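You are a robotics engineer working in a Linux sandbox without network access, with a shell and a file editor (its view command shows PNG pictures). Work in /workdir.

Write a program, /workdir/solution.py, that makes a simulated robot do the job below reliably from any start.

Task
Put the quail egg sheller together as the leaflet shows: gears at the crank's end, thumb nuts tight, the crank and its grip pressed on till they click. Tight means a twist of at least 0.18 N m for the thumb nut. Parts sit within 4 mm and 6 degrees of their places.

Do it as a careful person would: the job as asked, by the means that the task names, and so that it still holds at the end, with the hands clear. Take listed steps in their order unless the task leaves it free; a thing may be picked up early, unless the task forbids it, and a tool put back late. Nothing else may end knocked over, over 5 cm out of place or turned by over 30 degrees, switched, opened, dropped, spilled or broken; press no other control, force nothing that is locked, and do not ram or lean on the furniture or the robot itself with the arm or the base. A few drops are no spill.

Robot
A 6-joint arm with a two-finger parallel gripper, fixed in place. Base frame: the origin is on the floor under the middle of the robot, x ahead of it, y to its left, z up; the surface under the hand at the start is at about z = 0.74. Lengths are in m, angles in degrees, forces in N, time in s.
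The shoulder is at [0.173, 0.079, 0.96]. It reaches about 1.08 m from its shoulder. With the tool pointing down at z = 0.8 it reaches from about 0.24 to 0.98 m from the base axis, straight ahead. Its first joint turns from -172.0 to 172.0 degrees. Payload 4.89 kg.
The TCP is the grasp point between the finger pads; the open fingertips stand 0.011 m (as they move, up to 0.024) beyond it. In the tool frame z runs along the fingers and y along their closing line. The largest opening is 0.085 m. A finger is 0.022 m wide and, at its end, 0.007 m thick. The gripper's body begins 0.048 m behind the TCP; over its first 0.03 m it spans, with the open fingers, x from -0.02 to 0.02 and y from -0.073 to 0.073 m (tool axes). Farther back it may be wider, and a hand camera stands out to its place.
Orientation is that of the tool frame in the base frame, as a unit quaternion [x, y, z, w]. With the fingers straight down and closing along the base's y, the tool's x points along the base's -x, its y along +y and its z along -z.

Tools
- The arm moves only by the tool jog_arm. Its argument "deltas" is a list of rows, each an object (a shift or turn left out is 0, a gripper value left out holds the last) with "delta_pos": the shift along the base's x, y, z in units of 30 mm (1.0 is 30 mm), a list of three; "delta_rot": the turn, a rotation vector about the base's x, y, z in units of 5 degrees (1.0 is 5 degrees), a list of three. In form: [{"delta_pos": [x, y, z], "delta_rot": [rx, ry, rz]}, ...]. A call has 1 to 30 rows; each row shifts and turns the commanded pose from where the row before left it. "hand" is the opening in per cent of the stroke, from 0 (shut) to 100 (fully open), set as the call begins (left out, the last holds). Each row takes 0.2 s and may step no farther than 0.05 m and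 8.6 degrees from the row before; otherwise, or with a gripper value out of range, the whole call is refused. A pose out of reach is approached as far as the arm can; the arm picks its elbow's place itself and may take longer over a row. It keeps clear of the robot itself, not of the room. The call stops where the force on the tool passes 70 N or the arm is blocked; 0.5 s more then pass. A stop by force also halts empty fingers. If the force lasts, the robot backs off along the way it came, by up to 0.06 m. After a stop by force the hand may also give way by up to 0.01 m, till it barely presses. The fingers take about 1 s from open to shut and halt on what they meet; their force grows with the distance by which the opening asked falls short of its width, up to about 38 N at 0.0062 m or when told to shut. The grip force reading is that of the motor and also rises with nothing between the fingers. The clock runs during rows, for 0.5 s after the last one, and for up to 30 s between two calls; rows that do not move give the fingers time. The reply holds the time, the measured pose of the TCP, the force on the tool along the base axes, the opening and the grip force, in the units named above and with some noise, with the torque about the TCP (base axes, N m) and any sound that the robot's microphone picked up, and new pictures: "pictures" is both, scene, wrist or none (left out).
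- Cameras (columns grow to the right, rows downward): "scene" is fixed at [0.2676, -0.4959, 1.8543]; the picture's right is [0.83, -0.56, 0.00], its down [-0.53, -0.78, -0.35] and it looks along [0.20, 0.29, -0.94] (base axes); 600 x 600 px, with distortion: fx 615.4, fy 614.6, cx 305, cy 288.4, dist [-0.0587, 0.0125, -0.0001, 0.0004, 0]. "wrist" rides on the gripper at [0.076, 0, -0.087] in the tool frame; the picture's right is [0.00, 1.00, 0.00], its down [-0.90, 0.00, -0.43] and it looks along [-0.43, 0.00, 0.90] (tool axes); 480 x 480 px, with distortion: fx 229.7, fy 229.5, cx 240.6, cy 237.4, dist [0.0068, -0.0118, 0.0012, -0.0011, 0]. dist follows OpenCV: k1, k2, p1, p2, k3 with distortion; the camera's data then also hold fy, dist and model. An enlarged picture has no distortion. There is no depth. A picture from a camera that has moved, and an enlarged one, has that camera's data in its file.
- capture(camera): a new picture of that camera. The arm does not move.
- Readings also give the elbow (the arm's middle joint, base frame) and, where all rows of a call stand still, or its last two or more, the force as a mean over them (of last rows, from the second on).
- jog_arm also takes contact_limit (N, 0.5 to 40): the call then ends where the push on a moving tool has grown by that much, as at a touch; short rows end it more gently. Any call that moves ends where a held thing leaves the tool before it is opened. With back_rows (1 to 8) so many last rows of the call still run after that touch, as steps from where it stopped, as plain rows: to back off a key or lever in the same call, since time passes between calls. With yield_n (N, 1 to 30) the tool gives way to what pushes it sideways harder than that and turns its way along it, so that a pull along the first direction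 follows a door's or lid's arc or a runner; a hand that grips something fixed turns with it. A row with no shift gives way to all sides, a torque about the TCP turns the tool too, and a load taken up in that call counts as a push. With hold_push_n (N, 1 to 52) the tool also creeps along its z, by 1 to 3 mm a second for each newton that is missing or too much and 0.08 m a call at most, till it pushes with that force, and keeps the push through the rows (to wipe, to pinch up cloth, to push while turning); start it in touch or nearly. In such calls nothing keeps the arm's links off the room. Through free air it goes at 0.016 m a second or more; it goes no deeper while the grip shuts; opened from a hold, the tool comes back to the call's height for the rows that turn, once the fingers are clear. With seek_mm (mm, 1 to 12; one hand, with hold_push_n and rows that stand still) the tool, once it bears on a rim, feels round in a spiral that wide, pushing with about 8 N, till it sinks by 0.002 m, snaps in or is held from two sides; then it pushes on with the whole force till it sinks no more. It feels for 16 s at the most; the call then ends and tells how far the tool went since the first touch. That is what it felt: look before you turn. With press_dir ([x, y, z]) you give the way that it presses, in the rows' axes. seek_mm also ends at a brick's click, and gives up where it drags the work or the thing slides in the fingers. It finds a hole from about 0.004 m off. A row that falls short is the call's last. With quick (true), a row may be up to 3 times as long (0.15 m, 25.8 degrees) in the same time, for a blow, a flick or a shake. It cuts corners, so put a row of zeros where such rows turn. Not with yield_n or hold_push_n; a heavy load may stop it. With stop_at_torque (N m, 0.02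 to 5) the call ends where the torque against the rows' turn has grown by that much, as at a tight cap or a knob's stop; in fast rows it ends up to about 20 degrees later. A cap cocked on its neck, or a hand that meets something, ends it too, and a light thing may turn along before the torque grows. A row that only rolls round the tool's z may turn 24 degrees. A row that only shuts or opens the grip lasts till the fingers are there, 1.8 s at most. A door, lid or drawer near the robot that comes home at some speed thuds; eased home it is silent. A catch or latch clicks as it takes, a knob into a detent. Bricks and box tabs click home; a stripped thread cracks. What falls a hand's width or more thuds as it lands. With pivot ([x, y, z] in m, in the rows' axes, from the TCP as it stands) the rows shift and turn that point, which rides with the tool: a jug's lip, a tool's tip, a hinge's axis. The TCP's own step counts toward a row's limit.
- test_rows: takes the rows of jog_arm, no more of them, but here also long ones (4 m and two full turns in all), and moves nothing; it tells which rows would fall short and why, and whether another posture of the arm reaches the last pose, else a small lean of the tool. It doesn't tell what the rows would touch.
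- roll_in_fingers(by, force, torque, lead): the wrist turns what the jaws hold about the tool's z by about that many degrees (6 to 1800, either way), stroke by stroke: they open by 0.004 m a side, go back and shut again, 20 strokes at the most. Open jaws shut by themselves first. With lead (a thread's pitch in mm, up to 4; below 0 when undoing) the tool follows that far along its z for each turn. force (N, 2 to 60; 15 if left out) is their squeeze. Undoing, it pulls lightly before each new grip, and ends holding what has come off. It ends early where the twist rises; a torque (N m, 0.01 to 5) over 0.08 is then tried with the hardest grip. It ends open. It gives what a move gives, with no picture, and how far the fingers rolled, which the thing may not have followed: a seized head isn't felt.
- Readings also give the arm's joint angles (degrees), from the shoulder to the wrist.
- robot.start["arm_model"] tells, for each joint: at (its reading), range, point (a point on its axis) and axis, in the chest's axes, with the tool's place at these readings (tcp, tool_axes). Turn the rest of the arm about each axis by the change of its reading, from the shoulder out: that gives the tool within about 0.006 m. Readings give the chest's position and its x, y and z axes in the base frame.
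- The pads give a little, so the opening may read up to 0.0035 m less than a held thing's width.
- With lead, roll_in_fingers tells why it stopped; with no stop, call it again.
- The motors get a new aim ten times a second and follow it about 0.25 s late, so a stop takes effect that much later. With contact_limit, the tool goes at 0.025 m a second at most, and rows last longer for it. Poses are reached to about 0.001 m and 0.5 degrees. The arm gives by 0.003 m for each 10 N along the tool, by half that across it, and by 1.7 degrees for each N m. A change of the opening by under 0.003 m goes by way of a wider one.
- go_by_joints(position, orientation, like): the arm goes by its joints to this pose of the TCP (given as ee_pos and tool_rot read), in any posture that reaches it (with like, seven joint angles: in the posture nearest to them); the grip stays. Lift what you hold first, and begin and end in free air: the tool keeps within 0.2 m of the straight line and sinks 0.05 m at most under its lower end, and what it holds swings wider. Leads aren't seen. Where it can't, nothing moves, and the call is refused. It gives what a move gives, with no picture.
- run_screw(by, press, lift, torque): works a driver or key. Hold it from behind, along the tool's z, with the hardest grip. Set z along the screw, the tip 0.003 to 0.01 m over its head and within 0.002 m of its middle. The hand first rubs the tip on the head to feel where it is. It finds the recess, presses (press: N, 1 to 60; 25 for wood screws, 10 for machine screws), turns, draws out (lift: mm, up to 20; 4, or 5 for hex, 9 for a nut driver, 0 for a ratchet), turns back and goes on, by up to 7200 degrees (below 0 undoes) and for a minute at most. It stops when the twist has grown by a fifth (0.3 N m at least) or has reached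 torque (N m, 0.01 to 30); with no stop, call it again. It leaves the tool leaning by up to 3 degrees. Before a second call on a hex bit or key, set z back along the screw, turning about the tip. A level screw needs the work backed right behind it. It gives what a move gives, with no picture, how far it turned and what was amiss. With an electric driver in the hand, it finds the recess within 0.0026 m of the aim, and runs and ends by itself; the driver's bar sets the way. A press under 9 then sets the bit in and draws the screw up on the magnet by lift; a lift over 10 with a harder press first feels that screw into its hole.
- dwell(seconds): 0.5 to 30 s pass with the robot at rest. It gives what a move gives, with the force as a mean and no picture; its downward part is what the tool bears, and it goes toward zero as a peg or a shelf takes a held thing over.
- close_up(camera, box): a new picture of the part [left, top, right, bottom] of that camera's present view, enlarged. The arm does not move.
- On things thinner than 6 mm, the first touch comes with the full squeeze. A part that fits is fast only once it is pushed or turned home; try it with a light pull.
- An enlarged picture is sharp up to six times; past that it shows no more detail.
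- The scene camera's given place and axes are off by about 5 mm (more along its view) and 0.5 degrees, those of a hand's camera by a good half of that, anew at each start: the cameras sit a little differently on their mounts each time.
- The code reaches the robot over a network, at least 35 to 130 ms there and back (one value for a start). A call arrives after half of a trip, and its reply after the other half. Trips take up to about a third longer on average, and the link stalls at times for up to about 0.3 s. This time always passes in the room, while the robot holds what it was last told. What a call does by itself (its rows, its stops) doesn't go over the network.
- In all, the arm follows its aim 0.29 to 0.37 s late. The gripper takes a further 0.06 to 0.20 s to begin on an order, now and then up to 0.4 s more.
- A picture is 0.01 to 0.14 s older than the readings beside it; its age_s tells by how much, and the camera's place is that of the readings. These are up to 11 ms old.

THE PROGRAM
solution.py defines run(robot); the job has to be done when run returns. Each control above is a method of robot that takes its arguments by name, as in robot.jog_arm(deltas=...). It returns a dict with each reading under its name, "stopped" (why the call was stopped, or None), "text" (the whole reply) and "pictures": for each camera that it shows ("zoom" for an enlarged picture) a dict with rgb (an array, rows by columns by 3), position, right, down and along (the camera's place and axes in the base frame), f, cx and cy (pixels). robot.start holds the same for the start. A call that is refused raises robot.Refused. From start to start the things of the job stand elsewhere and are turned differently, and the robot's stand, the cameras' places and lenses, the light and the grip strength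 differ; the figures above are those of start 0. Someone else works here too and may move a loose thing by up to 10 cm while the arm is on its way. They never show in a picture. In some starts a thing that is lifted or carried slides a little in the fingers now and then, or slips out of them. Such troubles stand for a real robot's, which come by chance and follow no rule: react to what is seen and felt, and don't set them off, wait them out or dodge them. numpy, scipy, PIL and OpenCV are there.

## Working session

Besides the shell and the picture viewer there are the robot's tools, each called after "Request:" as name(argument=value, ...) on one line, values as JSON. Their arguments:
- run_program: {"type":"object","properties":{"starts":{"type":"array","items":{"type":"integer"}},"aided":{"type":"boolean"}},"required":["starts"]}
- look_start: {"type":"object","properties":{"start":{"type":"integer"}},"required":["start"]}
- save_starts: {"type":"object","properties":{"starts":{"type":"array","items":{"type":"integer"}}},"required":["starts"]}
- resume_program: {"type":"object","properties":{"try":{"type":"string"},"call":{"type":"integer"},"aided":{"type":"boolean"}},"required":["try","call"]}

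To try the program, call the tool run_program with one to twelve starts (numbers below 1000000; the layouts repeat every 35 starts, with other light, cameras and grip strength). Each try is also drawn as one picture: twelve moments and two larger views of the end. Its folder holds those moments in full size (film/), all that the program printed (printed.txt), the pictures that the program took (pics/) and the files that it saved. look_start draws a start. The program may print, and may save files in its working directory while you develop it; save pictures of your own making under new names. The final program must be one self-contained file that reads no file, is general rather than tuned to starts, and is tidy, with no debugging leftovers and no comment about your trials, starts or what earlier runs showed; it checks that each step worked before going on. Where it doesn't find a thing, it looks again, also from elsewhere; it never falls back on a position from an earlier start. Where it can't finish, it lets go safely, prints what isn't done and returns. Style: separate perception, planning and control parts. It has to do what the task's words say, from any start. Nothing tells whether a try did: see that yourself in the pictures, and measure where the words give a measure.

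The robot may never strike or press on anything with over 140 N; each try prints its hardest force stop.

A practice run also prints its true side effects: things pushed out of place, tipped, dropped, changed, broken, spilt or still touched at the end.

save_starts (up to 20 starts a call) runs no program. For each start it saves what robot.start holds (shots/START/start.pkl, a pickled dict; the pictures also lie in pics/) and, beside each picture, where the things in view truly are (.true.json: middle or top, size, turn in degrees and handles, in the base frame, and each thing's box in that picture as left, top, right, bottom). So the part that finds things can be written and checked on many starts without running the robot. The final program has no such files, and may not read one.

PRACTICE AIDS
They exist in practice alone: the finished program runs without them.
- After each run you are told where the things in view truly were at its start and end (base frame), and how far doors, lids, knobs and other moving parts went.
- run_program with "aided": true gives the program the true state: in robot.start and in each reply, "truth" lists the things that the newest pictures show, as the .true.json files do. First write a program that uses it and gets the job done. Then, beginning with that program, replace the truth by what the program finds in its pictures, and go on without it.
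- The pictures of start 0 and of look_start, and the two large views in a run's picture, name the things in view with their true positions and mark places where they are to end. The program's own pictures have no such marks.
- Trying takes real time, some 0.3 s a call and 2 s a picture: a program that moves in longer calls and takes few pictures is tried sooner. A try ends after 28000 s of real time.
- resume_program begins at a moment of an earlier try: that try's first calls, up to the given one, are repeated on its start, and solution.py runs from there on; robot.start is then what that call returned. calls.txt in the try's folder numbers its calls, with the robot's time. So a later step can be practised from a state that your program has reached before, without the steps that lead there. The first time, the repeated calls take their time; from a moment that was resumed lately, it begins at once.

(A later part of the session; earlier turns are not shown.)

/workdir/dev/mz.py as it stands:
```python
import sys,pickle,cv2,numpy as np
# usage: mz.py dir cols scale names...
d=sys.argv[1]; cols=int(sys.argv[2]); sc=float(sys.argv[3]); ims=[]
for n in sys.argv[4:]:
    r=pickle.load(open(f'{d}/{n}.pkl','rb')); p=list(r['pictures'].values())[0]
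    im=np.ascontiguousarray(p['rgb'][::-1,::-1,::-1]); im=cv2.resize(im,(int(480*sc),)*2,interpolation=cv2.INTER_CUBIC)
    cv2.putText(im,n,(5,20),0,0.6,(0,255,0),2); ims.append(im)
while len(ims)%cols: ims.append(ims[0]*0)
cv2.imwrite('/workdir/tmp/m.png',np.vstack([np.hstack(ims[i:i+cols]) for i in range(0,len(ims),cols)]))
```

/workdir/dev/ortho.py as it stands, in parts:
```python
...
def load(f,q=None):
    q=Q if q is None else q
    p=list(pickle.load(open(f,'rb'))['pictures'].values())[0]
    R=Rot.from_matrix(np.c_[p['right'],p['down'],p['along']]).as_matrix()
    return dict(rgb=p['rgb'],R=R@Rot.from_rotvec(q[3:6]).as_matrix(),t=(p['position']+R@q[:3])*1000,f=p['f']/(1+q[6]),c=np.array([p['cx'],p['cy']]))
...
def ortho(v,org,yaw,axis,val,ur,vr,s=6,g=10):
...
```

```bash
cd /workdir; cut -c1-330 runs/007_start1/printed.txt; python3 dev/mz.py runs/007_start1 5 0.8 g100 g70 g40 g20 g0 gz100 gz70 gz40 gz20 gz0 sc100 sc60 sc30 sc0 side0; cp -r runs/007_start1 data/s1c; rm -rf data/*/pics data/*/film
```

```text
arr [ 1.5  0.5 -0.2] [0.11 0.   0.  ] 0.0852 2.4 2.4
dict_keys(['stopped', 'text', 'clock', 'ee_pos', 'tool_rot', 'contact_force', 'torque', 'finger_gap', 'gripper_force', 'joint angles', 'elbow', "joints allow a turn about the tool's z of", 'chest position', 'chest axes', 'truth', 'pictures'])
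still [1.6 0.3 1. ] [0. 0. 0.] 0.0852 3.4 3.3
still [1.6 0.3 1. ] [0. 0. 0.] 0.0852 4.2 4.2
still [1.6 0.3 1. ] [0. 0. 0.] 0.0852 5.2 5.1
dwell [1.6 0.3 1. ] [0. 0. 0.] 0.0852 7.8 8.3
dwell [1.6 0.3 0.9] [0. 0. 0.] 0.0852 10.3 10.2
dwell [1.6 0.3 1. ] [0. 0. 0.] 0.0852 12.9 12.9
dict_keys(['stopped', 'text', 'clock', 'ee_pos', 'tool_rot', 'contact_force', 'mean force', 'torque', 'finger_gap', 'gripper_force', 'joint angles', 'elbow', 'chest position', 'chest axes', 'truth', 'pictures'])
[0.3, 0, 0] [ 1.6  0.3 -0.3] [0. 0. 0.] 0.0852 13.8 13.6
[0.6, 0, 0] [ 1.6  0.3 -0.2] [0. 0. 0.] 0.0852 14.8 14.3
[0.9, 0, 0] [ 1.6  0.3 -0.2] [0. 0. 0.] 0.0852 15.7 15.2
[0.6, 0, 0] [0.5 0.2 0. ] [0. 0. 0.] 0.0852 16.6 16.9
[0.3, 0, 0] [ 0.6  0.2 -0.1] [0. 0. 0.] 0.0852 17.5 17.5
[0, 0, 0] [0.6 0.3 0. ] [0. 0. 0.] 0.0852 18.4 18.1
[0, 1, 0] [0.4 1.2 0. ] [0. 0. 0.] 0.0852 19.3 18.7
[0, 0, 0] [-0.4 -0.2 -0.1] [0. 0. 0.] 0.0852 20.3 19.3
[0, 0, -10] [ -0.6  -0.1 -10.8] [0. 0. 0.] 0.0852 21.2 19.9
[0, 0, -20] [ -0.5   0.7 -20.4] [0. 0. 0.] 0.0852 22.1 21.3
[0, 0, -30] [ -0.2   0.5 -30.3] [0. 0. 0.] 0.0852 23.0 21.9
[0, 0, -50] [ -0.5   0.6 -50.2] [0. 0. 0.] 0.0852 23.9 22.4
[0, 0, -30] [ -1.1   0.1 -31.5] [ 0.   -0.11  0.  ] 0.0852 24.8 23.0
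[0, 0, 0] [-1.6  1.6 -2.7] [0. 0. 0.] 0.0852 25.7 23.5
[50, 0, 0] [49.5  0.5 -1.8] [0.   0.23 0.  ] 0.0852 26.8 24.2
[0, 0, 0] [-1.2  0.3 -0.8] [ 0.   -0.23  0.  ] 0.0852 27.9 25.9
[0, 50, 0] [ 0.  50.9 -0.2] [-0.11  0.    0.  ] 0.0852 29.0 26.5
[0, 0, 0] [-0.8 -0.6 -0.4] [0.11 0.   0.  ] 0.0852 30.1 27.2
[0, -50, 0] [ -0.5 -51.4   0.3] [0.11 0.   0.  ] 0.0852 31.3 28.0
[0, 0, 0] [ 0.4 -1.   1.8] [-0.11  0.    0.  ] 0.0852 32.4 28.7
100 [ -2.8  -0.3 119.7] [-0.11 -0.17 -0.01] 0.0852 36.4 32.6
0.0
70 [ -2.8  -0.3 119.7] [-0.11 -0.17 -0.01] 0.0591 38.8 39.2
0.0
40 [ -2.8  -0.3 119.7] [-0.11 -0.17 -0.01] 0.0343 41.2 42.3
0.0
20 [ -2.8  -0.3 119.7] [-0.11 -0.17 -0.01] 0.0172 43.8 45.7
0.0
0 [ -2.8  -0.3 119.7] [-0.11 -0.17 -0.01] 0.0002 46.2 49.9
23.1
2.40 times; it has an f, cx and cy of its own (480, 480, 3)
11.99 times; it has an f, cx and cy of its own (480, 480, 3)
{'stopped': None, 'text': 'would fall short: row 1 (row 1: joint 3 at its end (1 is at the shoulder); short by 0.364 m and 0.0 degrees; no clear posture reaches the last pose from here)', 'would fall short': 'row 1 (row 1: joint 3 at its end (1 is at the shoulder); short by 0.364 m and 0.0 degrees; no clear posture reaches the l
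{'stopped': None, 'text': 'every row is in reach', 'every row is in reach': '', 'truth': [{'name': 'sheller frame', 'centre': [0.628, -0.133, 0.797], 'size': [0.29, 0.124, 0.115], 'yaw': -93.0, 'tilt': 0, 'foot_top_z': [0.74, 0.855]}, {'name': 'rubber roller', 'centre': [0.441, -0.101, 0.751], 'size': [0.208, 0.022, 0.022], 'yaw
```

View /workdir/tmp/m.png

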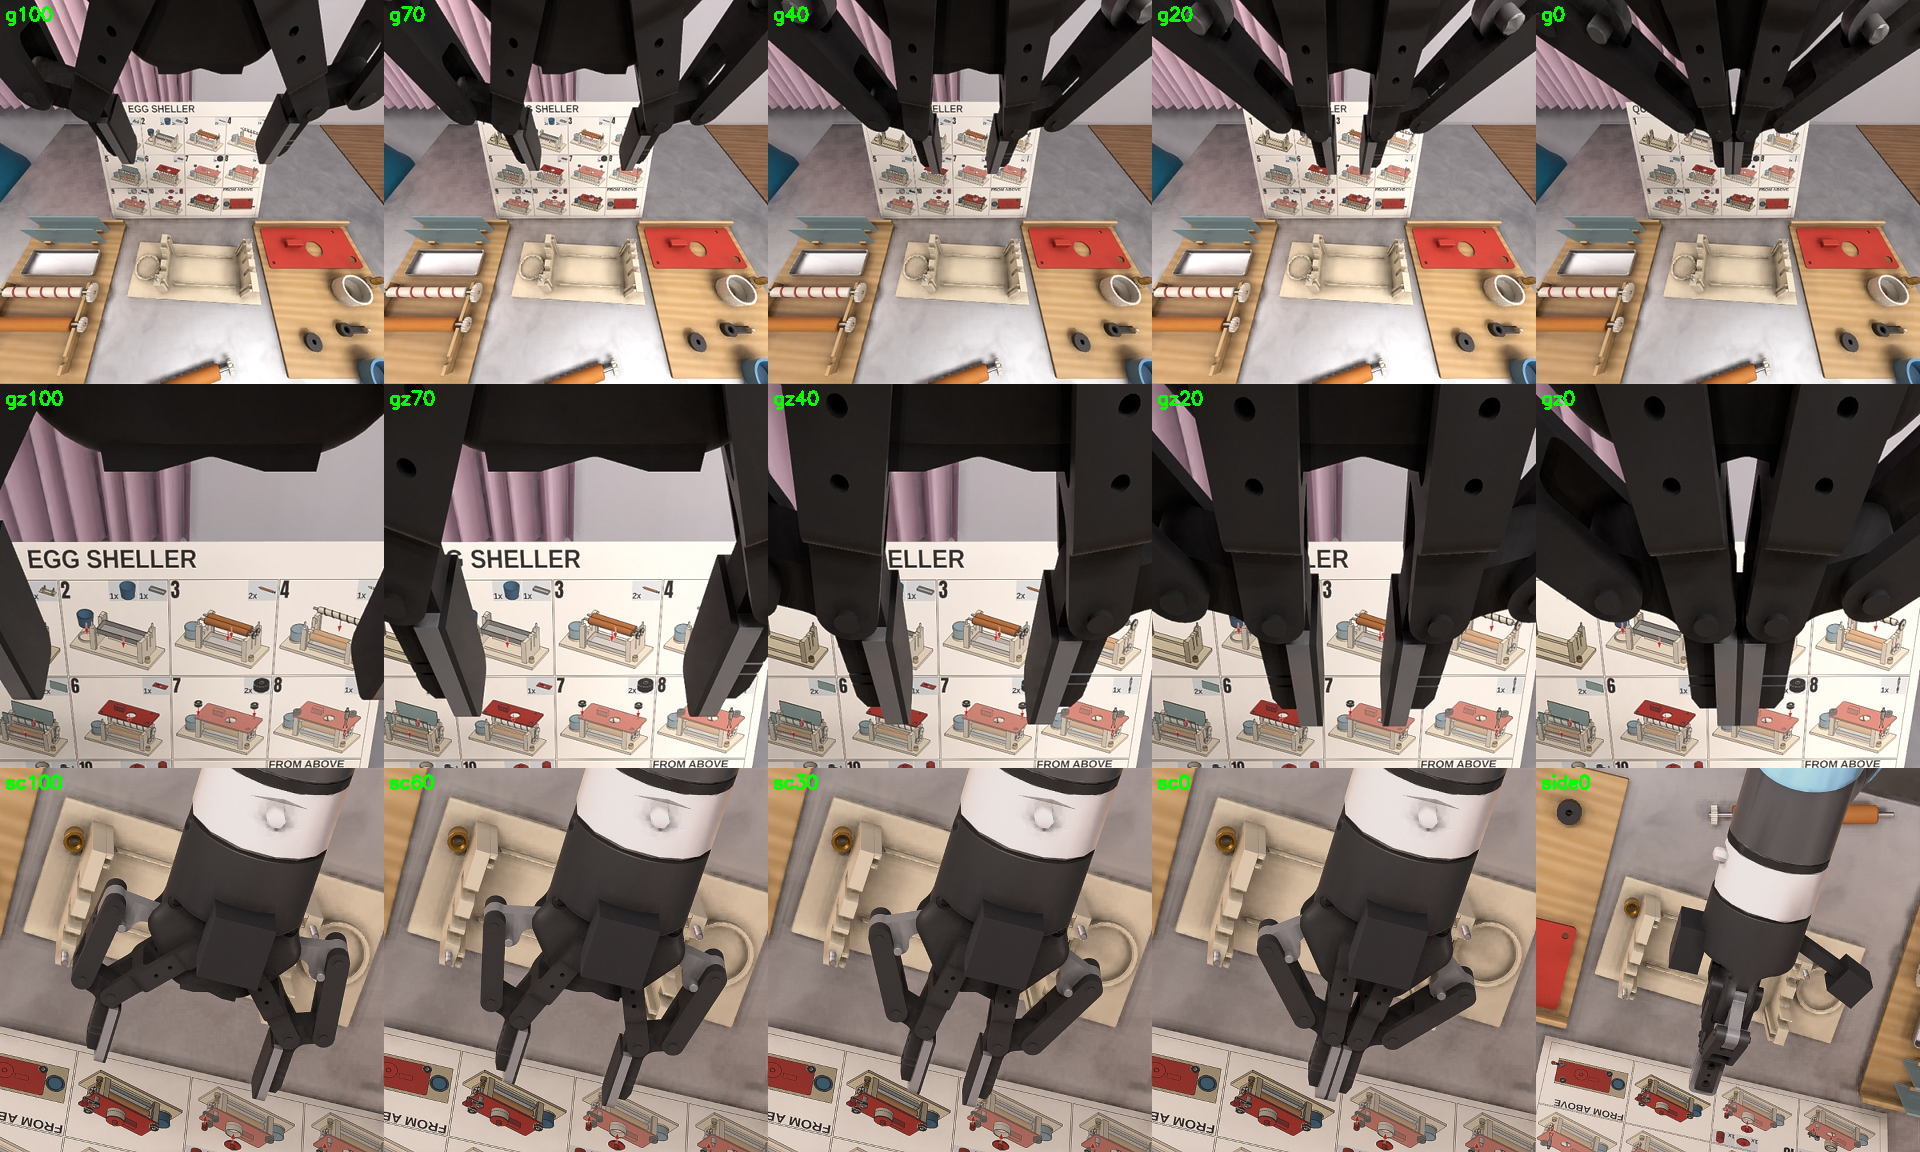

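```bash
cd /workdir; mkdir -p src; cat > src/a_geometry.py <<'E'
"""Puts the quail egg sheller together in the order of its leaflet.

Lengths are in mm and angles in degrees.  A pose is a 4 x 4 matrix, in the robot's base frame
unless its name says otherwise.  The parts of the program, in order: geometry, the shapes of the
things, perception, planning, control, and the job itself.
"""
import itertools
from dataclasses import dataclass, field

import cv2
import numpy as np
from scipy import ndimage
from scipy.spatial import cKDTree
from scipy.spatial.transform import Rotation

# ==================================================================================================
# Geometry
# ==================================================================================================

X, Y, Z = np.eye(3)


def shift(x=0.0, y=0.0, z=0.0):
    pose = np.eye(4)
    pose[:3, 3] = x, y, z
    return pose


def turn(vector, about=(0.0, 0.0, 0.0)):
    """The turn by a rotation vector about a point."""
    pose = np.eye(4)
    pose[:3, :3] = cv2.Rodrigues(np.radians(np.asarray(vector, float)))[0]
    pose[:3, 3] = about - pose[:3, :3] @ about
    return pose


def from_axes(x, z, origin):
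    """The pose with this z axis whose x axis comes nearest to the given one."""
    z = unit(z)
    y = unit(np.cross(z, x))
    pose = np.eye(4)
    pose[:3] = np.column_stack([np.cross(y, z), y, z, origin])
    return pose


def inverse(pose):
    result = np.eye(4)
    result[:3, :3] = pose[:3, :3].T
    result[:3, 3] = -pose[:3, :3].T @ pose[:3, 3]
    return result


def apply(pose, points):
    return np.asarray(points, float) @ pose[:3, :3].T + pose[:3, 3]


def length(vectors):
    return np.linalg.norm(vectors, axis=-1)


def unit(vectors):
    vectors = np.asarray(vectors, float)
    return vectors / np.maximum(length(vectors), 1e-12)[..., None]


def rotation_vector(pose):
    return Rotation.from_matrix(pose[:3, :3]).as_rotvec(degrees=True)


def angle_between(a, b):
    return np.degrees(np.arccos(np.clip(unit(a) @ unit(b), -1.0, 1.0)))


def swing(a, b, about=(0.0, 0.0, 0.0)):
    """The least turn about a point that takes direction a to direction b."""
    return turn(unit(np.cross(a, b)) * angle_between(a, b), about)


def heading(vector):
    return np.degrees(np.arctan2(vector[1], vector[0]))


def towards(angle):
    return np.array([np.cos(np.radians(angle)), np.sin(np.radians(angle)), 0.0])


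def wrapped(angle):
    return (angle + 180.0) % 360.0 - 180.0


def blend(start, end, share):
    """The pose that lies the given share of the way from one pose to another."""
    pose = turn(rotation_vector(end @ inverse(start)) * share) @ start
    pose[:3, 3] = start[:3, 3] + (end[:3, 3] - start[:3, 3]) * share
    return pose


def cross2(a, b):
    return a[..., 0] * b[..., 1] - a[..., 1] * b[..., 0]


def skin(rings):
    """Triangles over a stack of closed anticlockwise rings, facing out where the stack rises."""
    rings = np.asarray(rings, float)
    a, d = rings[:-1], rings[1:]
    b, c = np.roll(a, -1, axis=1), np.roll(d, -1, axis=1)
    return np.concatenate([np.stack([a, b, c], 2), np.stack([a, c, d], 2)]).reshape(-1, 3, 3)


def lathe(profile, at=(0.0, 0.0), sides=32):
    """A body of revolution about z from its (radius, height) profile."""
    angles = np.linspace(0, 2 * np.pi, sides, endpoint=False)
    circle = np.column_stack([np.cos(angles), np.sin(angles), 0 * angles])
    circle *= 1 + (np.pi / sides) ** 2 / 4
    return skin([circle * radius + (*at, height) for radius, height in profile])


def prism(outline, low, high):
    """An anticlockwise outline in x and y, drawn out along z."""
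    outline = np.asarray(outline, float)
    left, ears = list(range(len(outline))), []
    while len(left) > 2:
        a, b, c = outline[left[:3]]
        rest = outline[left[3:]]
        covered = np.all([cross2(q - p, rest - p) >= 0 for p, q in ((a, b), (b, c), (c, a))], 0)
        if cross2(b - a, c - b) >= 0 and not covered.any():
            ears.append(left[:3])
            del left[1]
        else:
            left = left[1:] + left[:1]
    bottom, top = (np.column_stack([outline, np.full(len(outline), z)]) for z in (low, high))
    return np.concatenate([skin([bottom, top]), top[ears], bottom[ears][:, ::-1]])


def rectangle(x0, x1, y0, y1, radius=0.0):
    """An anticlockwise outline, with rounded corners if a radius is given."""
    centres = [(x1 - radius, y1 - radius), (x0 + radius, y1 - radius),
               (x0 + radius, y0 + radius), (x1 - radius, y0 + radius)]
    steps = np.linspace(0, 90, 6) if radius else [0]
    return np.array([centre + radius * towards(90 * k + step)[:2]
                     for k, centre in enumerate(centres) for step in steps])


def block(x0, x1, y0, y1, z0, z1, radius=0.0):
    return prism(rectangle(x0, x1, y0, y1, radius), z0, z1)


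def along_x(triangles):
    """Lays a body made along z along x, with its x and y becoming y and z."""
    return triangles[..., [2, 0, 1]]


class Shape:
    """A triangle mesh, with the edges that can show in a picture and points all over its skin."""

    def __init__(self, *bodies, crease=32.0):
        triangles = np.concatenate(bodies)
        normals = np.cross(triangles[:, 1] - triangles[:, 0], triangles[:, 2] - triangles[:, 0])
        real = length(normals) > 1e-6
        self.triangles, areas, normals = triangles[real], length(normals[real]) / 2, unit(normals[real])
        self.corners, index = np.unique(self.triangles.reshape(-1, 3).round(4), axis=0,
                                        return_inverse=True)
        faces = {}
        for face, (a, b, c) in enumerate(index.reshape(-1, 3)):
            for edge in ((a, b), (b, c), (c, a)):
                faces.setdefault((min(edge), max(edge)), []).append(face)
        sides = normals[[(beside[0], beside[-1]) for beside in faces.values()]]
        bend = np.degrees(np.arccos(np.clip((sides[:, 0] * sides[:, 1]).sum(1), -1, 1)))
        bend[[len(beside) == 1 for beside in faces.values()]] = 180.0
        self.edges = self.corners[list(faces)][bend > 1]
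        self.edge_sides = sides[bend > 1]
        self.sharp = bend[bend > 1] > crease
        self.open = bend[bend > 1] == 180.0
        self.centre = (self.corners.min(0) + self.corners.max(0)) / 2
        self.radius = length(self.corners - self.centre).max()
        self.points = self._spread(areas)

    def _spread(self, areas, spacing=3.0):
        random = np.random.default_rng(0)
        count = int(4 * areas.sum() / spacing ** 2)
        chosen = self.triangles[random.choice(len(areas), count, p=areas / areas.sum())]
        points = (random.dirichlet(np.ones(3), count)[..., None] * chosen).sum(1)
        points = np.concatenate([self.corners, points])
        return points[np.unique(np.floor(points / spacing), axis=0, return_index=True)[1]]
E
cat > src/c_view.py <<'E'


# ==================================================================================================
# Perception: pictures, and fitting shapes to their edges
# ==================================================================================================

class Mount:
    """How the hand camera truly sits against what it reports: a shift, a turn and a lens factor."""

    def __init__(self):
        self.offset = np.eye(4)
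        self.lens = 1.0


class View:
    """One picture without distortion, with its camera and what is known to stand before it."""

    def __init__(self, picture, mount=None, screens=()):
        self.reported = from_axes(picture["right"], picture["along"],
                                  np.asarray(picture["position"]) * 1000)
        self.mount = mount or Mount()
        self.focus = picture["f"]
        self.middle = np.array([picture["cx"], picture["cy"]])
        self.rgb = np.asarray(picture["rgb"], np.float32)
        self.size = np.array(self.rgb.shape[1::-1])
        self.tones = np.sqrt(cv2.GaussianBlur(self.rgb, (0, 0), 0.8) + 12.0) * 22.0
        self.screens = list(screens)

    @property
    def pose(self):
        return self.reported @ self.mount.offset

    @property
    def f(self):
        return self.focus * self.mount.lens

    def project(self, points):
        local = apply(inverse(self.pose), points)
        return local[..., :2] / np.maximum(local[..., 2:], 1.0) * self.f + self.middle

    def rays(self, pixels):
        flat = (np.asarray(pixels, float) - self.middle) / self.f
        return np.concatenate([flat, np.ones_like(flat[..., :1])], -1) @ self.pose[:3, :3].T

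    def on_level(self, pixels, height):
        """Where the rays through these pixels meet a level plane."""
        eye, rays = self.pose[:3, 3], self.rays(pixels)
        return eye + rays * (height - eye[2]) / np.minimum(rays[..., 2:], -1e-3)

    def pixel_size(self, point):
        return max(apply(inverse(self.pose), point)[2], 20.0) / self.f

    def contains(self, pixels, margin=3):
        return np.all((pixels > margin) & (pixels < self.size - 1 - margin), axis=-1)

    def behind(self, points, triangles, slack=0.6):
        """Which of the points lie behind any of the triangles."""
        eye = self.pose[:3, 3]
        a, b, c = np.moveaxis(triangles - eye, 1, 0)
        walls = np.stack([np.cross(b, c), np.cross(c, a), np.cross(a, b)])
        volume = (a * walls[0]).sum(1)
        facing = volume < -1e-3
        if not facing.any() or not len(points):
            return np.zeros(len(points), bool)
        rays = points - eye
        rays = (rays * (1 - slack / length(rays))[:, None]).astype(np.float32)
        u, v, w = (walls[:, facing] / volume[facing, None]).astype(np.float32) @ rays.T
        return ((np.minimum(np.minimum(u, v), w) >= 0) & (u + v + w > 1)).any(0)

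    def shows(self, points, screens=()):
        """Which of the points are in the picture with nothing known before them."""
        shown = self.contains(self.project(points))
        for triangles in [*self.screens, *screens]:
            shown[shown] = ~self.behind(points[shown], triangles)
        return shown


def sample(image, pixels):
    """An image's values at an array of places (rows by columns by 2)."""
    pixels = np.asarray(pixels, np.float32)
    return cv2.remap(image, pixels[..., 0], pixels[..., 1], cv2.INTER_LINEAR,
                     borderMode=cv2.BORDER_REPLICATE)


class Trace:
    """Points on the edges that a shape shows in a view, and the picture's edges beside them."""

    def __init__(self, view, shape, pose, screens=(), count=350):
        self.view = view
        eye = apply(inverse(pose), view.pose[:3, 3])
        facing = np.einsum("esk,ek->es", shape.edge_sides, eye - shape.edges[:, 0]) > 0
        edges = shape.edges[(facing[:, 0] != facing[:, 1]) | shape.sharp & facing.any(1) | shape.open]
        spans = length(edges[:, 1] - edges[:, 0])
        ends = np.cumsum(spans)
        places = (np.arange(4 * count) + 0.5) / (4 * count) * ends[-1]
        which = np.searchsorted(ends, places)
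        tangents = unit(edges[which, 1] - edges[which, 0])
        points = edges[which, 1] - tangents * (ends[which] - places)[:, None]
        kept = np.flatnonzero(view.contains(view.project(apply(pose, points))))
        kept = kept[::max(1, round(len(kept) / (1.5 * count)))]
        body = apply(pose, shape.triangles)
        kept = kept[~view.behind(apply(pose, points[kept]), body)]
        kept = kept[view.shows(apply(pose, points[kept]), screens)]
        self.points = points[kept]
        self.pixels = view.project(apply(pose, self.points))
        self.tangents = unit(view.project(apply(pose, self.points + 0.1 * tangents[kept])) - self.pixels)
        self.normals = self.tangents[:, ::-1] * (1, -1)
        self.body = body

    def search(self, reach):
        """Finds the strongest edges of the picture within so many pixels across each point."""
        reach = int(np.clip(np.ceil(reach), 3, 60))
        steps = np.arange(-reach - 2, reach + 3)
        line = self.pixels[:, None] + self.normals[:, None] * steps[:, None]
        before, on, after = (sample(self.view.tones, line + self.tangents[:, None] * side)
                             for side in (-2, 0, 2))
        mean = (before + on + after) / 3
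        across = length(mean[:, 2:] - mean[:, :-2]) / 2
        along = length(after - before)[:, 1:-1] / 4
        left, peak, right = across[:, :-2], across[:, 1:-1], across[:, 2:]
        is_peak = (peak > left) & (peak >= right) & (peak > 1.5 * along[:, 1:-1])
        offsets = steps[2:-2] + 0.5 * (right - left) / np.maximum(2 * peak - left - right, 1e-3)
        strengths = np.where(is_peak, peak ** 2 / (peak ** 2 + 5.0 ** 2), 0.0)
        best = np.argsort(-strengths, axis=1)[:, :5]
        self.offsets = np.take_along_axis(np.where(is_peak, offsets, 0.0), best, 1)
        self.strengths = np.take_along_axis(strengths, best, 1)

    def moved(self, pixels):
        return ((pixels - self.pixels) * self.normals).sum(1)

    def match(self, moved, spread):
        """For each point, how far off the picture's edge lies, and how sure that match is."""
        gaps = self.offsets - moved[:, None]
        weights = self.strengths * np.exp(-0.5 * (gaps / spread) ** 2)
        total = weights.sum(1)
        return (weights * gaps).sum(1) / (total + 1e-9), weights.max(1)


def nudge(pose, step, centre):
    """A pose shifted by step[:3] and turned by step[3:] about one of its own points."""
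    return shift(*step[:3]) @ turn(step[3:6], apply(pose, centre)) @ pose


def slopes(trace, pose, centre):
    """How far each point's picture moves across its edge with the pose, and with the mount."""
    view = trace.view
    camera = view.pose
    world = apply(pose, trace.points)
    local = apply(inverse(camera), world)
    outward = (trace.normals * local[:, :2]).sum(1) / local[:, 2]
    by_local = np.column_stack([trace.normals, -outward]) * (view.f / local[:, 2:])
    by_world = by_local @ camera[:3, :3].T
    return np.column_stack([by_world, np.radians(np.cross(world - apply(pose, centre), by_world)),
                            -by_local, -np.radians(np.cross(local, by_local)), outward * view.f])
E
cat > dev/lib.py <<'E'
import glob,pickle,sys,os,json,time
for _f in sorted(glob.glob('/workdir/src/*.py')): exec(compile(open(_f).read(),_f,'exec'))
np.set_printoptions(precision=2,suppress=True,linewidth=160)
def loadv(f,mount,screens=()):
    v=View(list(pickle.load(open(f,'rb'))['pictures'].values())[0],mount,screens); v.name=os.path.basename(f)[:-4]; return v
def draw(v,items,scale=1.0,crop=None,count=500):
    im=np.ascontiguousarray(v.rgb[:,:,::-1].astype(np.uint8)); o=np.zeros(2); s=scale
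    if crop is not None:
        P=v.project(apply(items[0][1],items[0][0].corners)); c=(P.min(0)+P.max(0))/2; h=(P.max(0)-P.min(0)).max()*0.6+4; o=c-h; s=crop/(2*h); size=(crop,crop)
    else: size=(int(im.shape[1]*s),int(im.shape[0]*s))
    im=cv2.warpAffine(im,np.array([[s,0,-o[0]*s],[0,s,-o[1]*s]]),size,flags=cv2.INTER_CUBIC)
    for k,(sh,T) in enumerate(items):
        t=Trace(v,sh,T,count=count)
        for p in (t.pixels-o)*s:
            x,y=int(round(p[0])),int(round(p[1]))
            if 0<=x<size[0] and 0<=y<size[1]: im[y,x]=(0,255,0)
    im=np.ascontiguousarray(im[::-1,::-1]); cv2.putText(im,getattr(v,'name',''),(3,14),0,0.45,(0,255,255),1)
    return im
def sheet(ims,W=1900,out='/workdir/tmp/m.png'):
    x=y=h=mx=0; C=np.zeros((6000,W,3),np.uint8)
    for im in ims:
        if x+im.shape[1]>W: x=0;y+=h+2;h=0
        C[y:y+im.shape[0],x:x+im.shape[1]]=im; x+=im.shape[1]+2; h=max(h,im.shape[0]); mx=max(mx,x)
    cv2.imwrite(out,C[:y+h,:mx])
def pp(T): return f'{T[:3,3]} yaw {heading(T[:3,0]):.2f} z{T[:3,2]*57.3}'
def fitdims(build,params,free,views,T,mount=None,stages=(2,1,.5,.3,.3),prior=None,crease=32,verbose=True):
    """joint fit of pose, dims and optionally mount. build(**params)->list of bodies"""
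    params=dict(params); T0=T.copy()
    for sp in stages:
        tri=np.concatenate(build(**params)); sh=Shape(tri,crease=crease)
        dtri=[(np.concatenate(build(**{**params,k:params[k]+0.01}))-tri)/0.01 for k in free]
        traces=[t for t in (Trace(v,sh,T,count=700) for v in views) if len(t.points)>5]
        E=np.concatenate([tri[:,[0,1]],tri[:,[1,2]],tri[:,[2,0]]]); dE=[np.concatenate([d[:,[0,1]],d[:,[1,2]],d[:,[2,0]]]) for d in dtri]
        for t in traces:
            t.px=t.view.pixel_size(apply(T,t.points.mean(0))); t.search(3*max(sp/t.px,1))
            d=E[:,1]-E[:,0]; s=np.clip(np.einsum('pek,ek->pe',t.points[:,None]-E[:,0],d)/np.maximum((d*d).sum(1),1e-9),0,1)
            e=length(E[:,0]+s[...,None]*d-t.points[:,None]).argmin(1); s=s[np.arange(len(e)),e][:,None]
            t.D=np.array([q[e,0]*(1-s)+q[e,1]*s for q in dE]).reshape(len(free),len(e),3)
        for it in range(10):
            n=13+len(free); H=np.eye(n)*1e-1; g=np.zeros(n); R=[]
            for t in traces:
                r,w=t.match(t.moved(t.view.project(apply(T,t.points))),max(sp/t.px,0.8)); J=slopes(t,T,np.zeros(3))
                J=np.c_[J,np.einsum('fpk,pk->pf',t.D,J[:,:3]@T[:3,:3])]
                if mount is None: J[:,6:13]=0
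                H+=J.T@(J*w[:,None]); g+=J.T@(w*r); R.append((r*t.px,w)); t.J,t.r,t.w=J,r,w
            if prior is not None:
                pw=1/np.array(prior,float)**2; dev=np.r_[T[:3,3]-T0[:3,3],rotation_vector(T@inverse(T0))]; H[:6,:6]+=np.diag(pw); g[:6]-=pw*dev
            x=np.linalg.solve(H,g); T=nudge(T,x,np.zeros(3))
            if mount is not None: mount.offset=mount.offset@shift(*x[6:9])@turn(x[9:12]); mount.lens*=1+x[12]
            for k,dv in zip(free,x[13:]): params[k]+=dv
            for t in traces: t.points=t.points+np.einsum('f,fpk->pk',x[13:],t.D)
    r=np.concatenate([a for a,b in R]); w=np.concatenate([b for a,b in R])
    if verbose:
        print('rms',np.sqrt((w*r*r).sum()/w.sum()).round(3),'support',w.mean().round(2),pp(T)); print({k:round(float(params[k]),2) for k in free})
        if mount is not None: print('mount',mount.offset[:3,3],rotation_vector(mount.offset),round(mount.lens,4))
    return T,params,Shape(*build(**params),crease=crease),traces
E
cat > tmp/fr.py <<'E'
exec(open('/workdir/dev/lib.py').read())
def frame(wi=84,wo=96,wy=49.2,top=95,base=14,sy=11.8,sw=3.4,sb=45.3,py=25.6,pb=71,gy=43,gw=1.9,rx=78,rt=94,bx0=-167.5,bx1=122.5,by=62,cx=-133,ri=24.5,ro=29,rz=20,ux=105.5,uy=-31.5,ur=9,uz=31,uc=6.3,low=59,n0=-31,n1=18.5,rl=70,r0=29.7,r1=32.5,rh=19,stx=90,sty=40,stz=115,bz=6,ch=2,cv=4):
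    def slot(y,b,t): return [(y+sw+ch,t),(y+sw,t-cv),(y+sw,b),(y-sw,b),(y-sw,t-cv),(y-sw-ch,t)]
    A=[(-wy,base),(wy,base),(wy,top),*slot(py,pb,top),*slot(sy,sb,top),*slot(-sy,sb,top),(-wy,top)]
    B=[(-wy,base),(wy,base),(wy,top),*slot(py,pb,top),(n1,top),(n1,low),*slot(sy,sb,low),*slot(-sy,sb,low),(n0,low),(n0,top),(-wy,top)]
    L=[block(bx0,bx1,-by,by,bz,base),along_x(prism(A,wi,wo)),along_x(prism(B,-wo,-wi)),
       lathe([(ro,base),(ro,rz),(ri,rz),(ri,base)],(cx,0),40),lathe([(ur,base),(ur,uz),(uc,uz),(4.4,uz-3)],(ux,uy),24)]
    for s in (1,-1):
        L.append(lathe([(3,top),(3,stz-1),(2,stz),(0,stz)],(s*stx,s*sty),16)); L.append(block(-rl,rl,*sorted([s*r0,s*r1]),base,rh))
        for a,b in ((gy+gw,wy),(2*gy-wy,gy-gw)):
            a,b=sorted([s*a,s*b])
            for x in ((rx,wi),(-wi,-rx)): L.append(along_x(prism([(a,base),(b,base),(b,rt-3.5),(b-1.5,rt),(a+1.5,rt),(a,rt-3.5)],*x)))
    return L
import inspect
def defaults(f): return {k:float(v.default) for k,v in inspect.signature(f).parameters.items()}
if __name__=='__main__':
    P=defaults(frame)
    m=Mount(); m.offset=shift(2.3,0,0)
    views=[loadv(f,m) for f in sorted(glob.glob('data/s1a/fr*.pkl'))]
    T=shift(628,-133,740)@turn([0,0,-93])@shift(22.5,0,0)
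    T,_,sh,tr=fitdims(frame,P,[],views,T,m)
    T,P,sh,tr=fitdims(frame,P,[k for k in P if k not in('top','wo','ch','cv')],views,T,m,stages=(.6,.4,.3,.3))
    for t in tr:
        J=t.J[:,6:8]; print(t.view.name,np.linalg.solve(J.T@(J*t.w[:,None]),J.T@(t.w*t.r)),t.w.mean().round(2),end='; ')
    sheet([draw(v,[(sh,T)],1.3,count=1500) for v in views if v.name in('fr0','fr4','fr5a','fr2b','fr1','fr3a')])
    pickle.dump((m.offset,m.lens),open('data/m1.pk','wb'))
E
time python3 tmp/fr.py
```

```text
rms 0.265 support 0.5 [ 627.66 -155.79  739.99] yaw -93.11 z[-0.01  0.13 57.3 ]
{}
mount [ 2.89 -1.12  0.21] [-0.04  0.   -0.05] 0.9985
rms 0.219 support 0.6 [ 627.86 -155.7   740.1 ] yaw -93.04 z[-0.15  0.09 57.3 ]
{'wi': 84.15, 'wy': 49.95, 'base': 13.63, 'sy': 12.02, 'sw': 3.38, 'sb': 44.98, 'py': 26.01, 'pb': 71.04, 'gy': 43.21, 'gw': 1.94, 'rx': 78.11, 'rt': 94.87, 'bx0': -166.64, 'bx1': 122.74, 'by': 61.57, 'cx': -133.24, 'ri': 24.34, 'ro': 28.88, 'rz': 20.41, 'ux': 106.01, 'uy': -31.68, 'ur': 8.86, 'uz': 29.87, 'uc': 6.46, 'low': 59.03, 'n0': -31.04, 'n1': 18.84, 'rl': 70.11, 'r0': 30.05, 'r1': 33.89, 'rh': 17.96, 'stx': 90.5, 'sty': 40.05, 'stz': 114.96, 'bz': 4.89}
mount [ 2.54 -0.69 -1.27] [ 0.03  0.07 -0.06] 1.0015
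fr0 [-0.14  0.1 ] 0.54; fr0a [-0.2   0.01] 0.59; fr0b [-0.13 -0.03] 0.56; fr1 [0.13 0.04] 0.58; fr1a [ 0.04 -0.08] 0.69; fr1b [ 0.07 -0.08] 0.6; fr2 [0.04 0.23] 0.57; fr2a [0.03 0.07] 0.53; fr2b [-0.    0.08] 0.58; fr3 [0.03 0.08] 0.62; fr3a [-0.04 -0.03] 0.68; fr3b [-0.03 -0.02] 0.64; fr4 [0.18 0.19] 0.52; fr4a [ 0.07 -0.01] 0.64; fr4b [0.05 0.06] 0.6; fr5 [-0.05  0.1 ] 0.59; fr5a [-0.03 -0.05] 0.63; fr5b [-0.05 -0.07] 0.6; 
real	0m33.170s
user	0m27.762s
sys	0m8.167s
```

View /workdir/tmp/m.png

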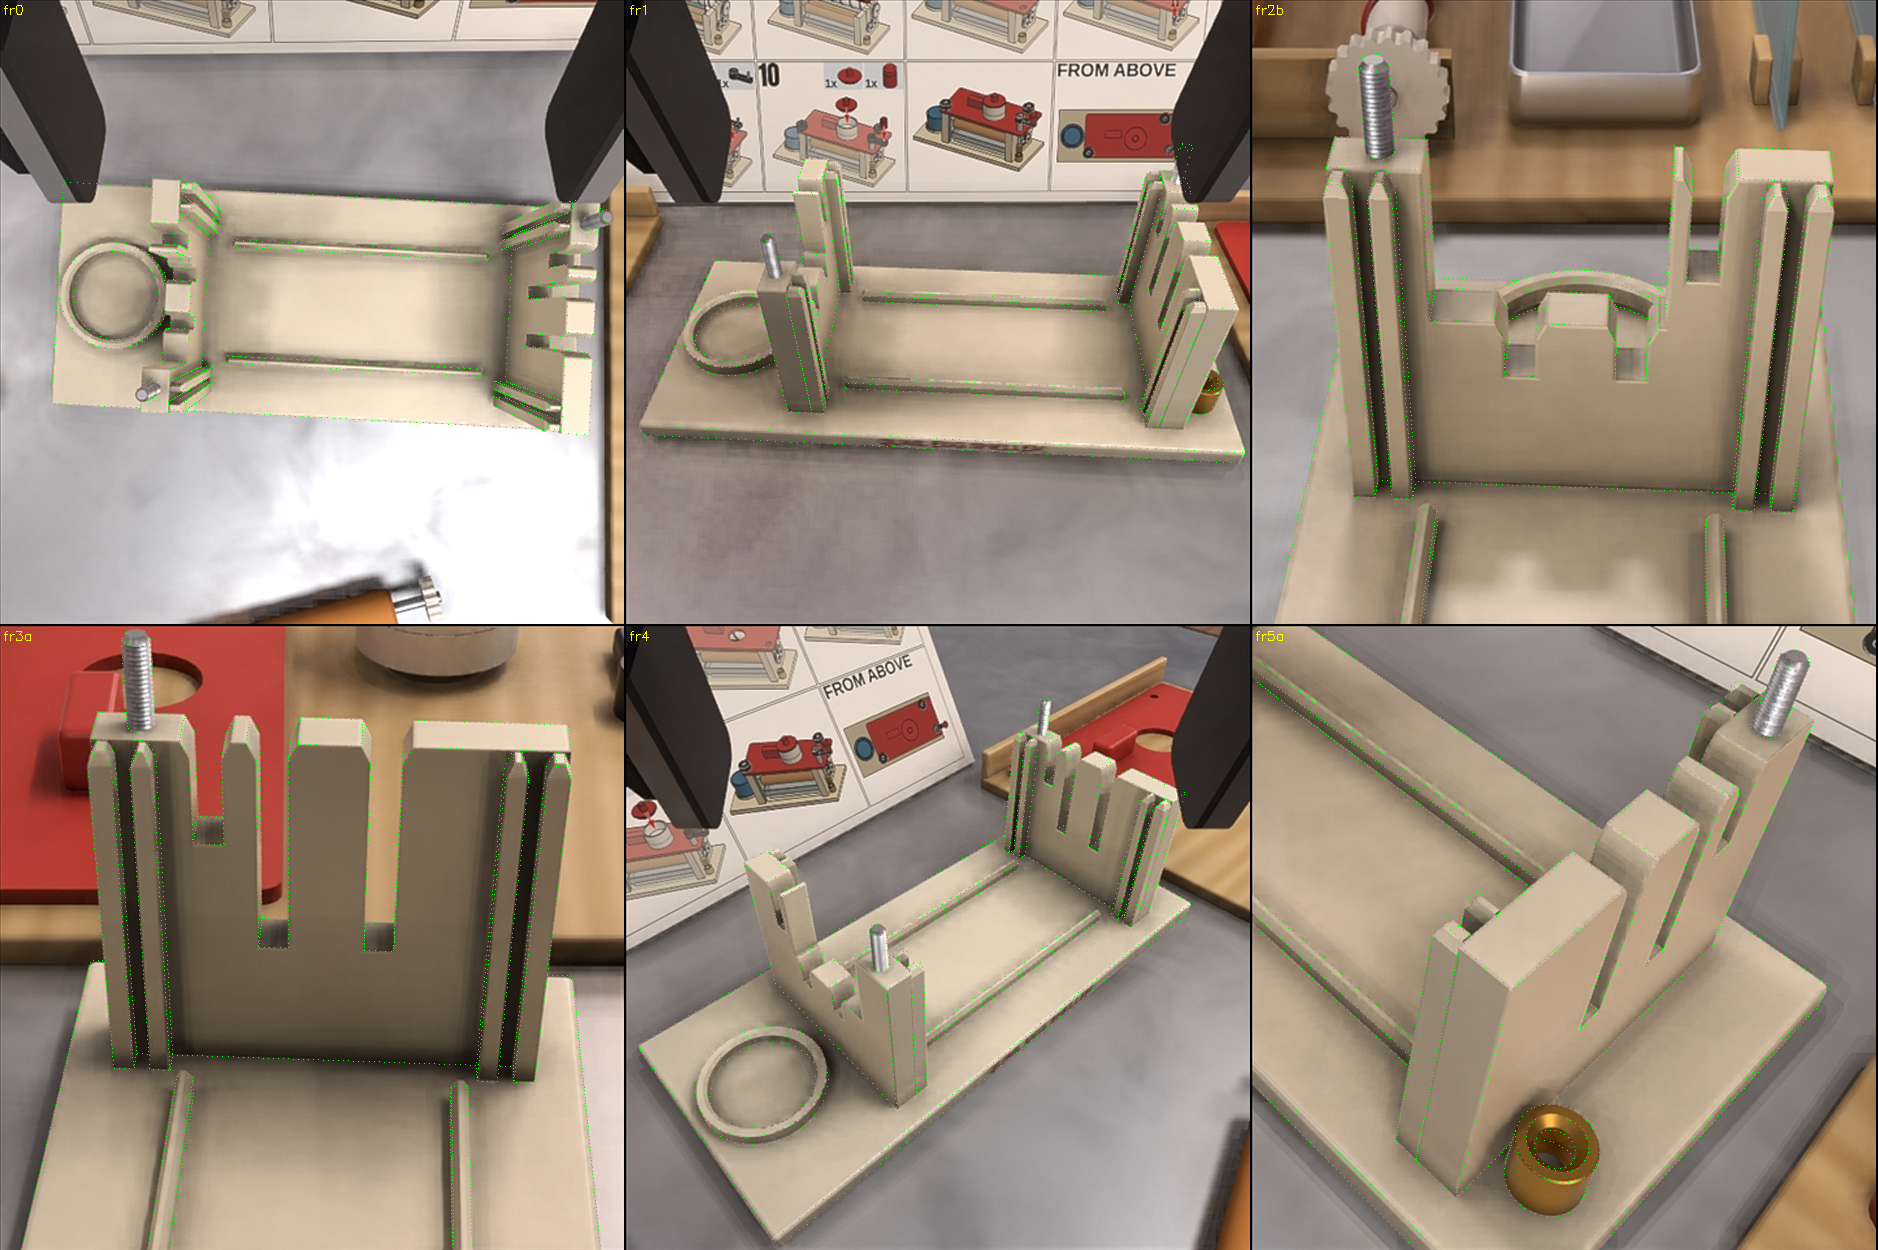

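```bash
cd /workdir; cat > tmp/fr2.py <<'E'
import sys; sys.path.insert(0,'tmp')
from fr import *
P=defaults(frame); P.update(wo=97,wy=50,sy=12,sb=45,py=26,gw=2,bx0=-167,bx1=123,ux=106,uz=30,r0=30,r1=34,rh=18,stx=90.5,bz=5,n1=19,rt=94.5)
m=Mount(); m.offset=shift(2.5,-.7,-1.5)
views=[loadv(f,m) for f in sorted(glob.glob('data/s1a/fr*.pkl'))+['data/s1b/R2.pkl','data/s1b/L3.pkl','data/s1c/g0.pkl']]
T=shift(628,-133,740)@turn([0,0,-93])@shift(22.5,0,0)
T,_,sh,tr=fitdims(frame,P,[],views,T,m,stages=(1,.5,.3),prior=[9,9,9,.001,.001,9])
T,P,sh,tr=fitdims(frame,P,[k for k in P if k not in('top',)],views,T,m,stages=(.4,.3,.2),prior=[9,9,9,.001,.001,9])
for t in tr:
    J=t.J[:,6:8]; print(t.view.name,np.linalg.solve(J.T@(J*t.w[:,None]),J.T@(t.w*t.r)),t.w.mean().round(2),end='; ')
pickle.dump((m.offset,m.lens),open('data/m1.pk','wb'))
E
python3 tmp/fr2.py
cat > tmp/t.py <<'E'
import sys; sys.path.insert(0,'dev')
from ortho import *
o,l=pickle.load(open('data/m1.pk','rb')); q=np.r_[o[:3,3]/1000,Rot.from_matrix(o[:3,:3]).as_rotvec(),1/l-1]
V=lambda n: load(f'data/s1b/{n}.pkl',q)
O=lambda n,org,yaw,*a,**k: ortho(V(n),np.array(org,float),yaw,*a,**k)
def side(n,org,w,h,s):
    d=np.array(org)-V(n)['t']; return O(n,org,np.degrees(np.arctan2(d[1],d[0])),'x',0,(-w,w),(-12,h),s=s,g=5)
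sheet([O('L0g',[527,186,771],-90,'z',0,(60,120),(-20,80),s=6),O('L0e',[527,186,771],-90,'z',0,(-110,-50),(-20,80),s=6),O('R4c',[685,-425,755],-90,'z',0,(-115,115),(-55,55),s=5),
side('R1w',[600,-523,750],15,130,5),side('R4w',[600,-523,750],15,130,5),O('S0c',[518,-442,750],-90,'z',14,(-32,32),(-15,15),s=8,g=5),side('S3c',[518,-424.5,750],15,35,9),side('S1g',[413,-530,740],15,35,9),side('S2m',[417,-387,740],18,30,9),side('S3s',[489,-610,740],30,35,8),side('S1h',[583,-463,750],30,60,7),side('S3b',[453,-444,750],30,60,7)])
E
python3 tmp/t.py
```

```text
rms 0.339 support 0.52 [ 627.66 -155.66  739.93] yaw -93.05 z[-0.   0.  57.3]
{}
mount [ 2.43 -0.44 -0.7 ] [ 0.09  0.09 -0.06] 0.9993
rms 0.308 support 0.55 [ 627.73 -155.64  740.12] yaw -93.06 z[-0.   0.  57.3]
{'wi': 84.24, 'wo': 96.11, 'wy': 50.05, 'base': 13.56, 'sy': 12.03, 'sw': 3.4, 'sb': 44.99, 'py': 25.93, 'pb': 71.26, 'gy': 43.24, 'gw': 1.95, 'rx': 78.2, 'rt': 94.94, 'bx0': -166.66, 'bx1': 122.96, 'by': 61.71, 'cx': -133.36, 'ri': 24.37, 'ro': 28.92, 'rz': 20.25, 'ux': 106.25, 'uy': -31.64, 'ur': 8.78, 'uz': 30.15, 'uc': 6.49, 'low': 58.9, 'n0': -31.15, 'n1': 18.77, 'rl': 70.24, 'r0': 30.15, 'r1': 33.89, 'rh': 17.93, 'stx': 90.59, 'sty': 40.11, 'stz': 114.99, 'bz': 5.1, 'ch': 1.84, 'cv': 4.06}
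mount [ 2.41 -0.38 -1.37] [ 0.08  0.1  -0.05] 1.0004
fr0 [-0.11  0.11] 0.54; fr0a [-0.18  0.02] 0.54; fr0b [-0.12 -0.05] 0.48; fr1 [0.14 0.06] 0.59; fr1a [ 0.04 -0.09] 0.61; fr1b [ 0.07 -0.06] 0.54; fr2 [0.04 0.22] 0.57; fr2a [0.03 0.03] 0.45; fr2b [-0.    0.13] 0.48; fr3 [0.05 0.09] 0.63; fr3a [-0.04 -0.06] 0.58; fr3b [-0.03 -0.  ] 0.59; fr4 [0.18 0.18] 0.52; fr4a [ 0.07 -0.03] 0.55; fr4b [0.04 0.06] 0.54; fr5 [-0.06  0.08] 0.6; fr5a [-0.02 -0.08] 0.58; fr5b [-0.05 -0.03] 0.52; R2 [-0.21  0.03] 0.58; L3 [0.23 0.02] 0.62; g0 [0.21 0.06] 0.52; 
```

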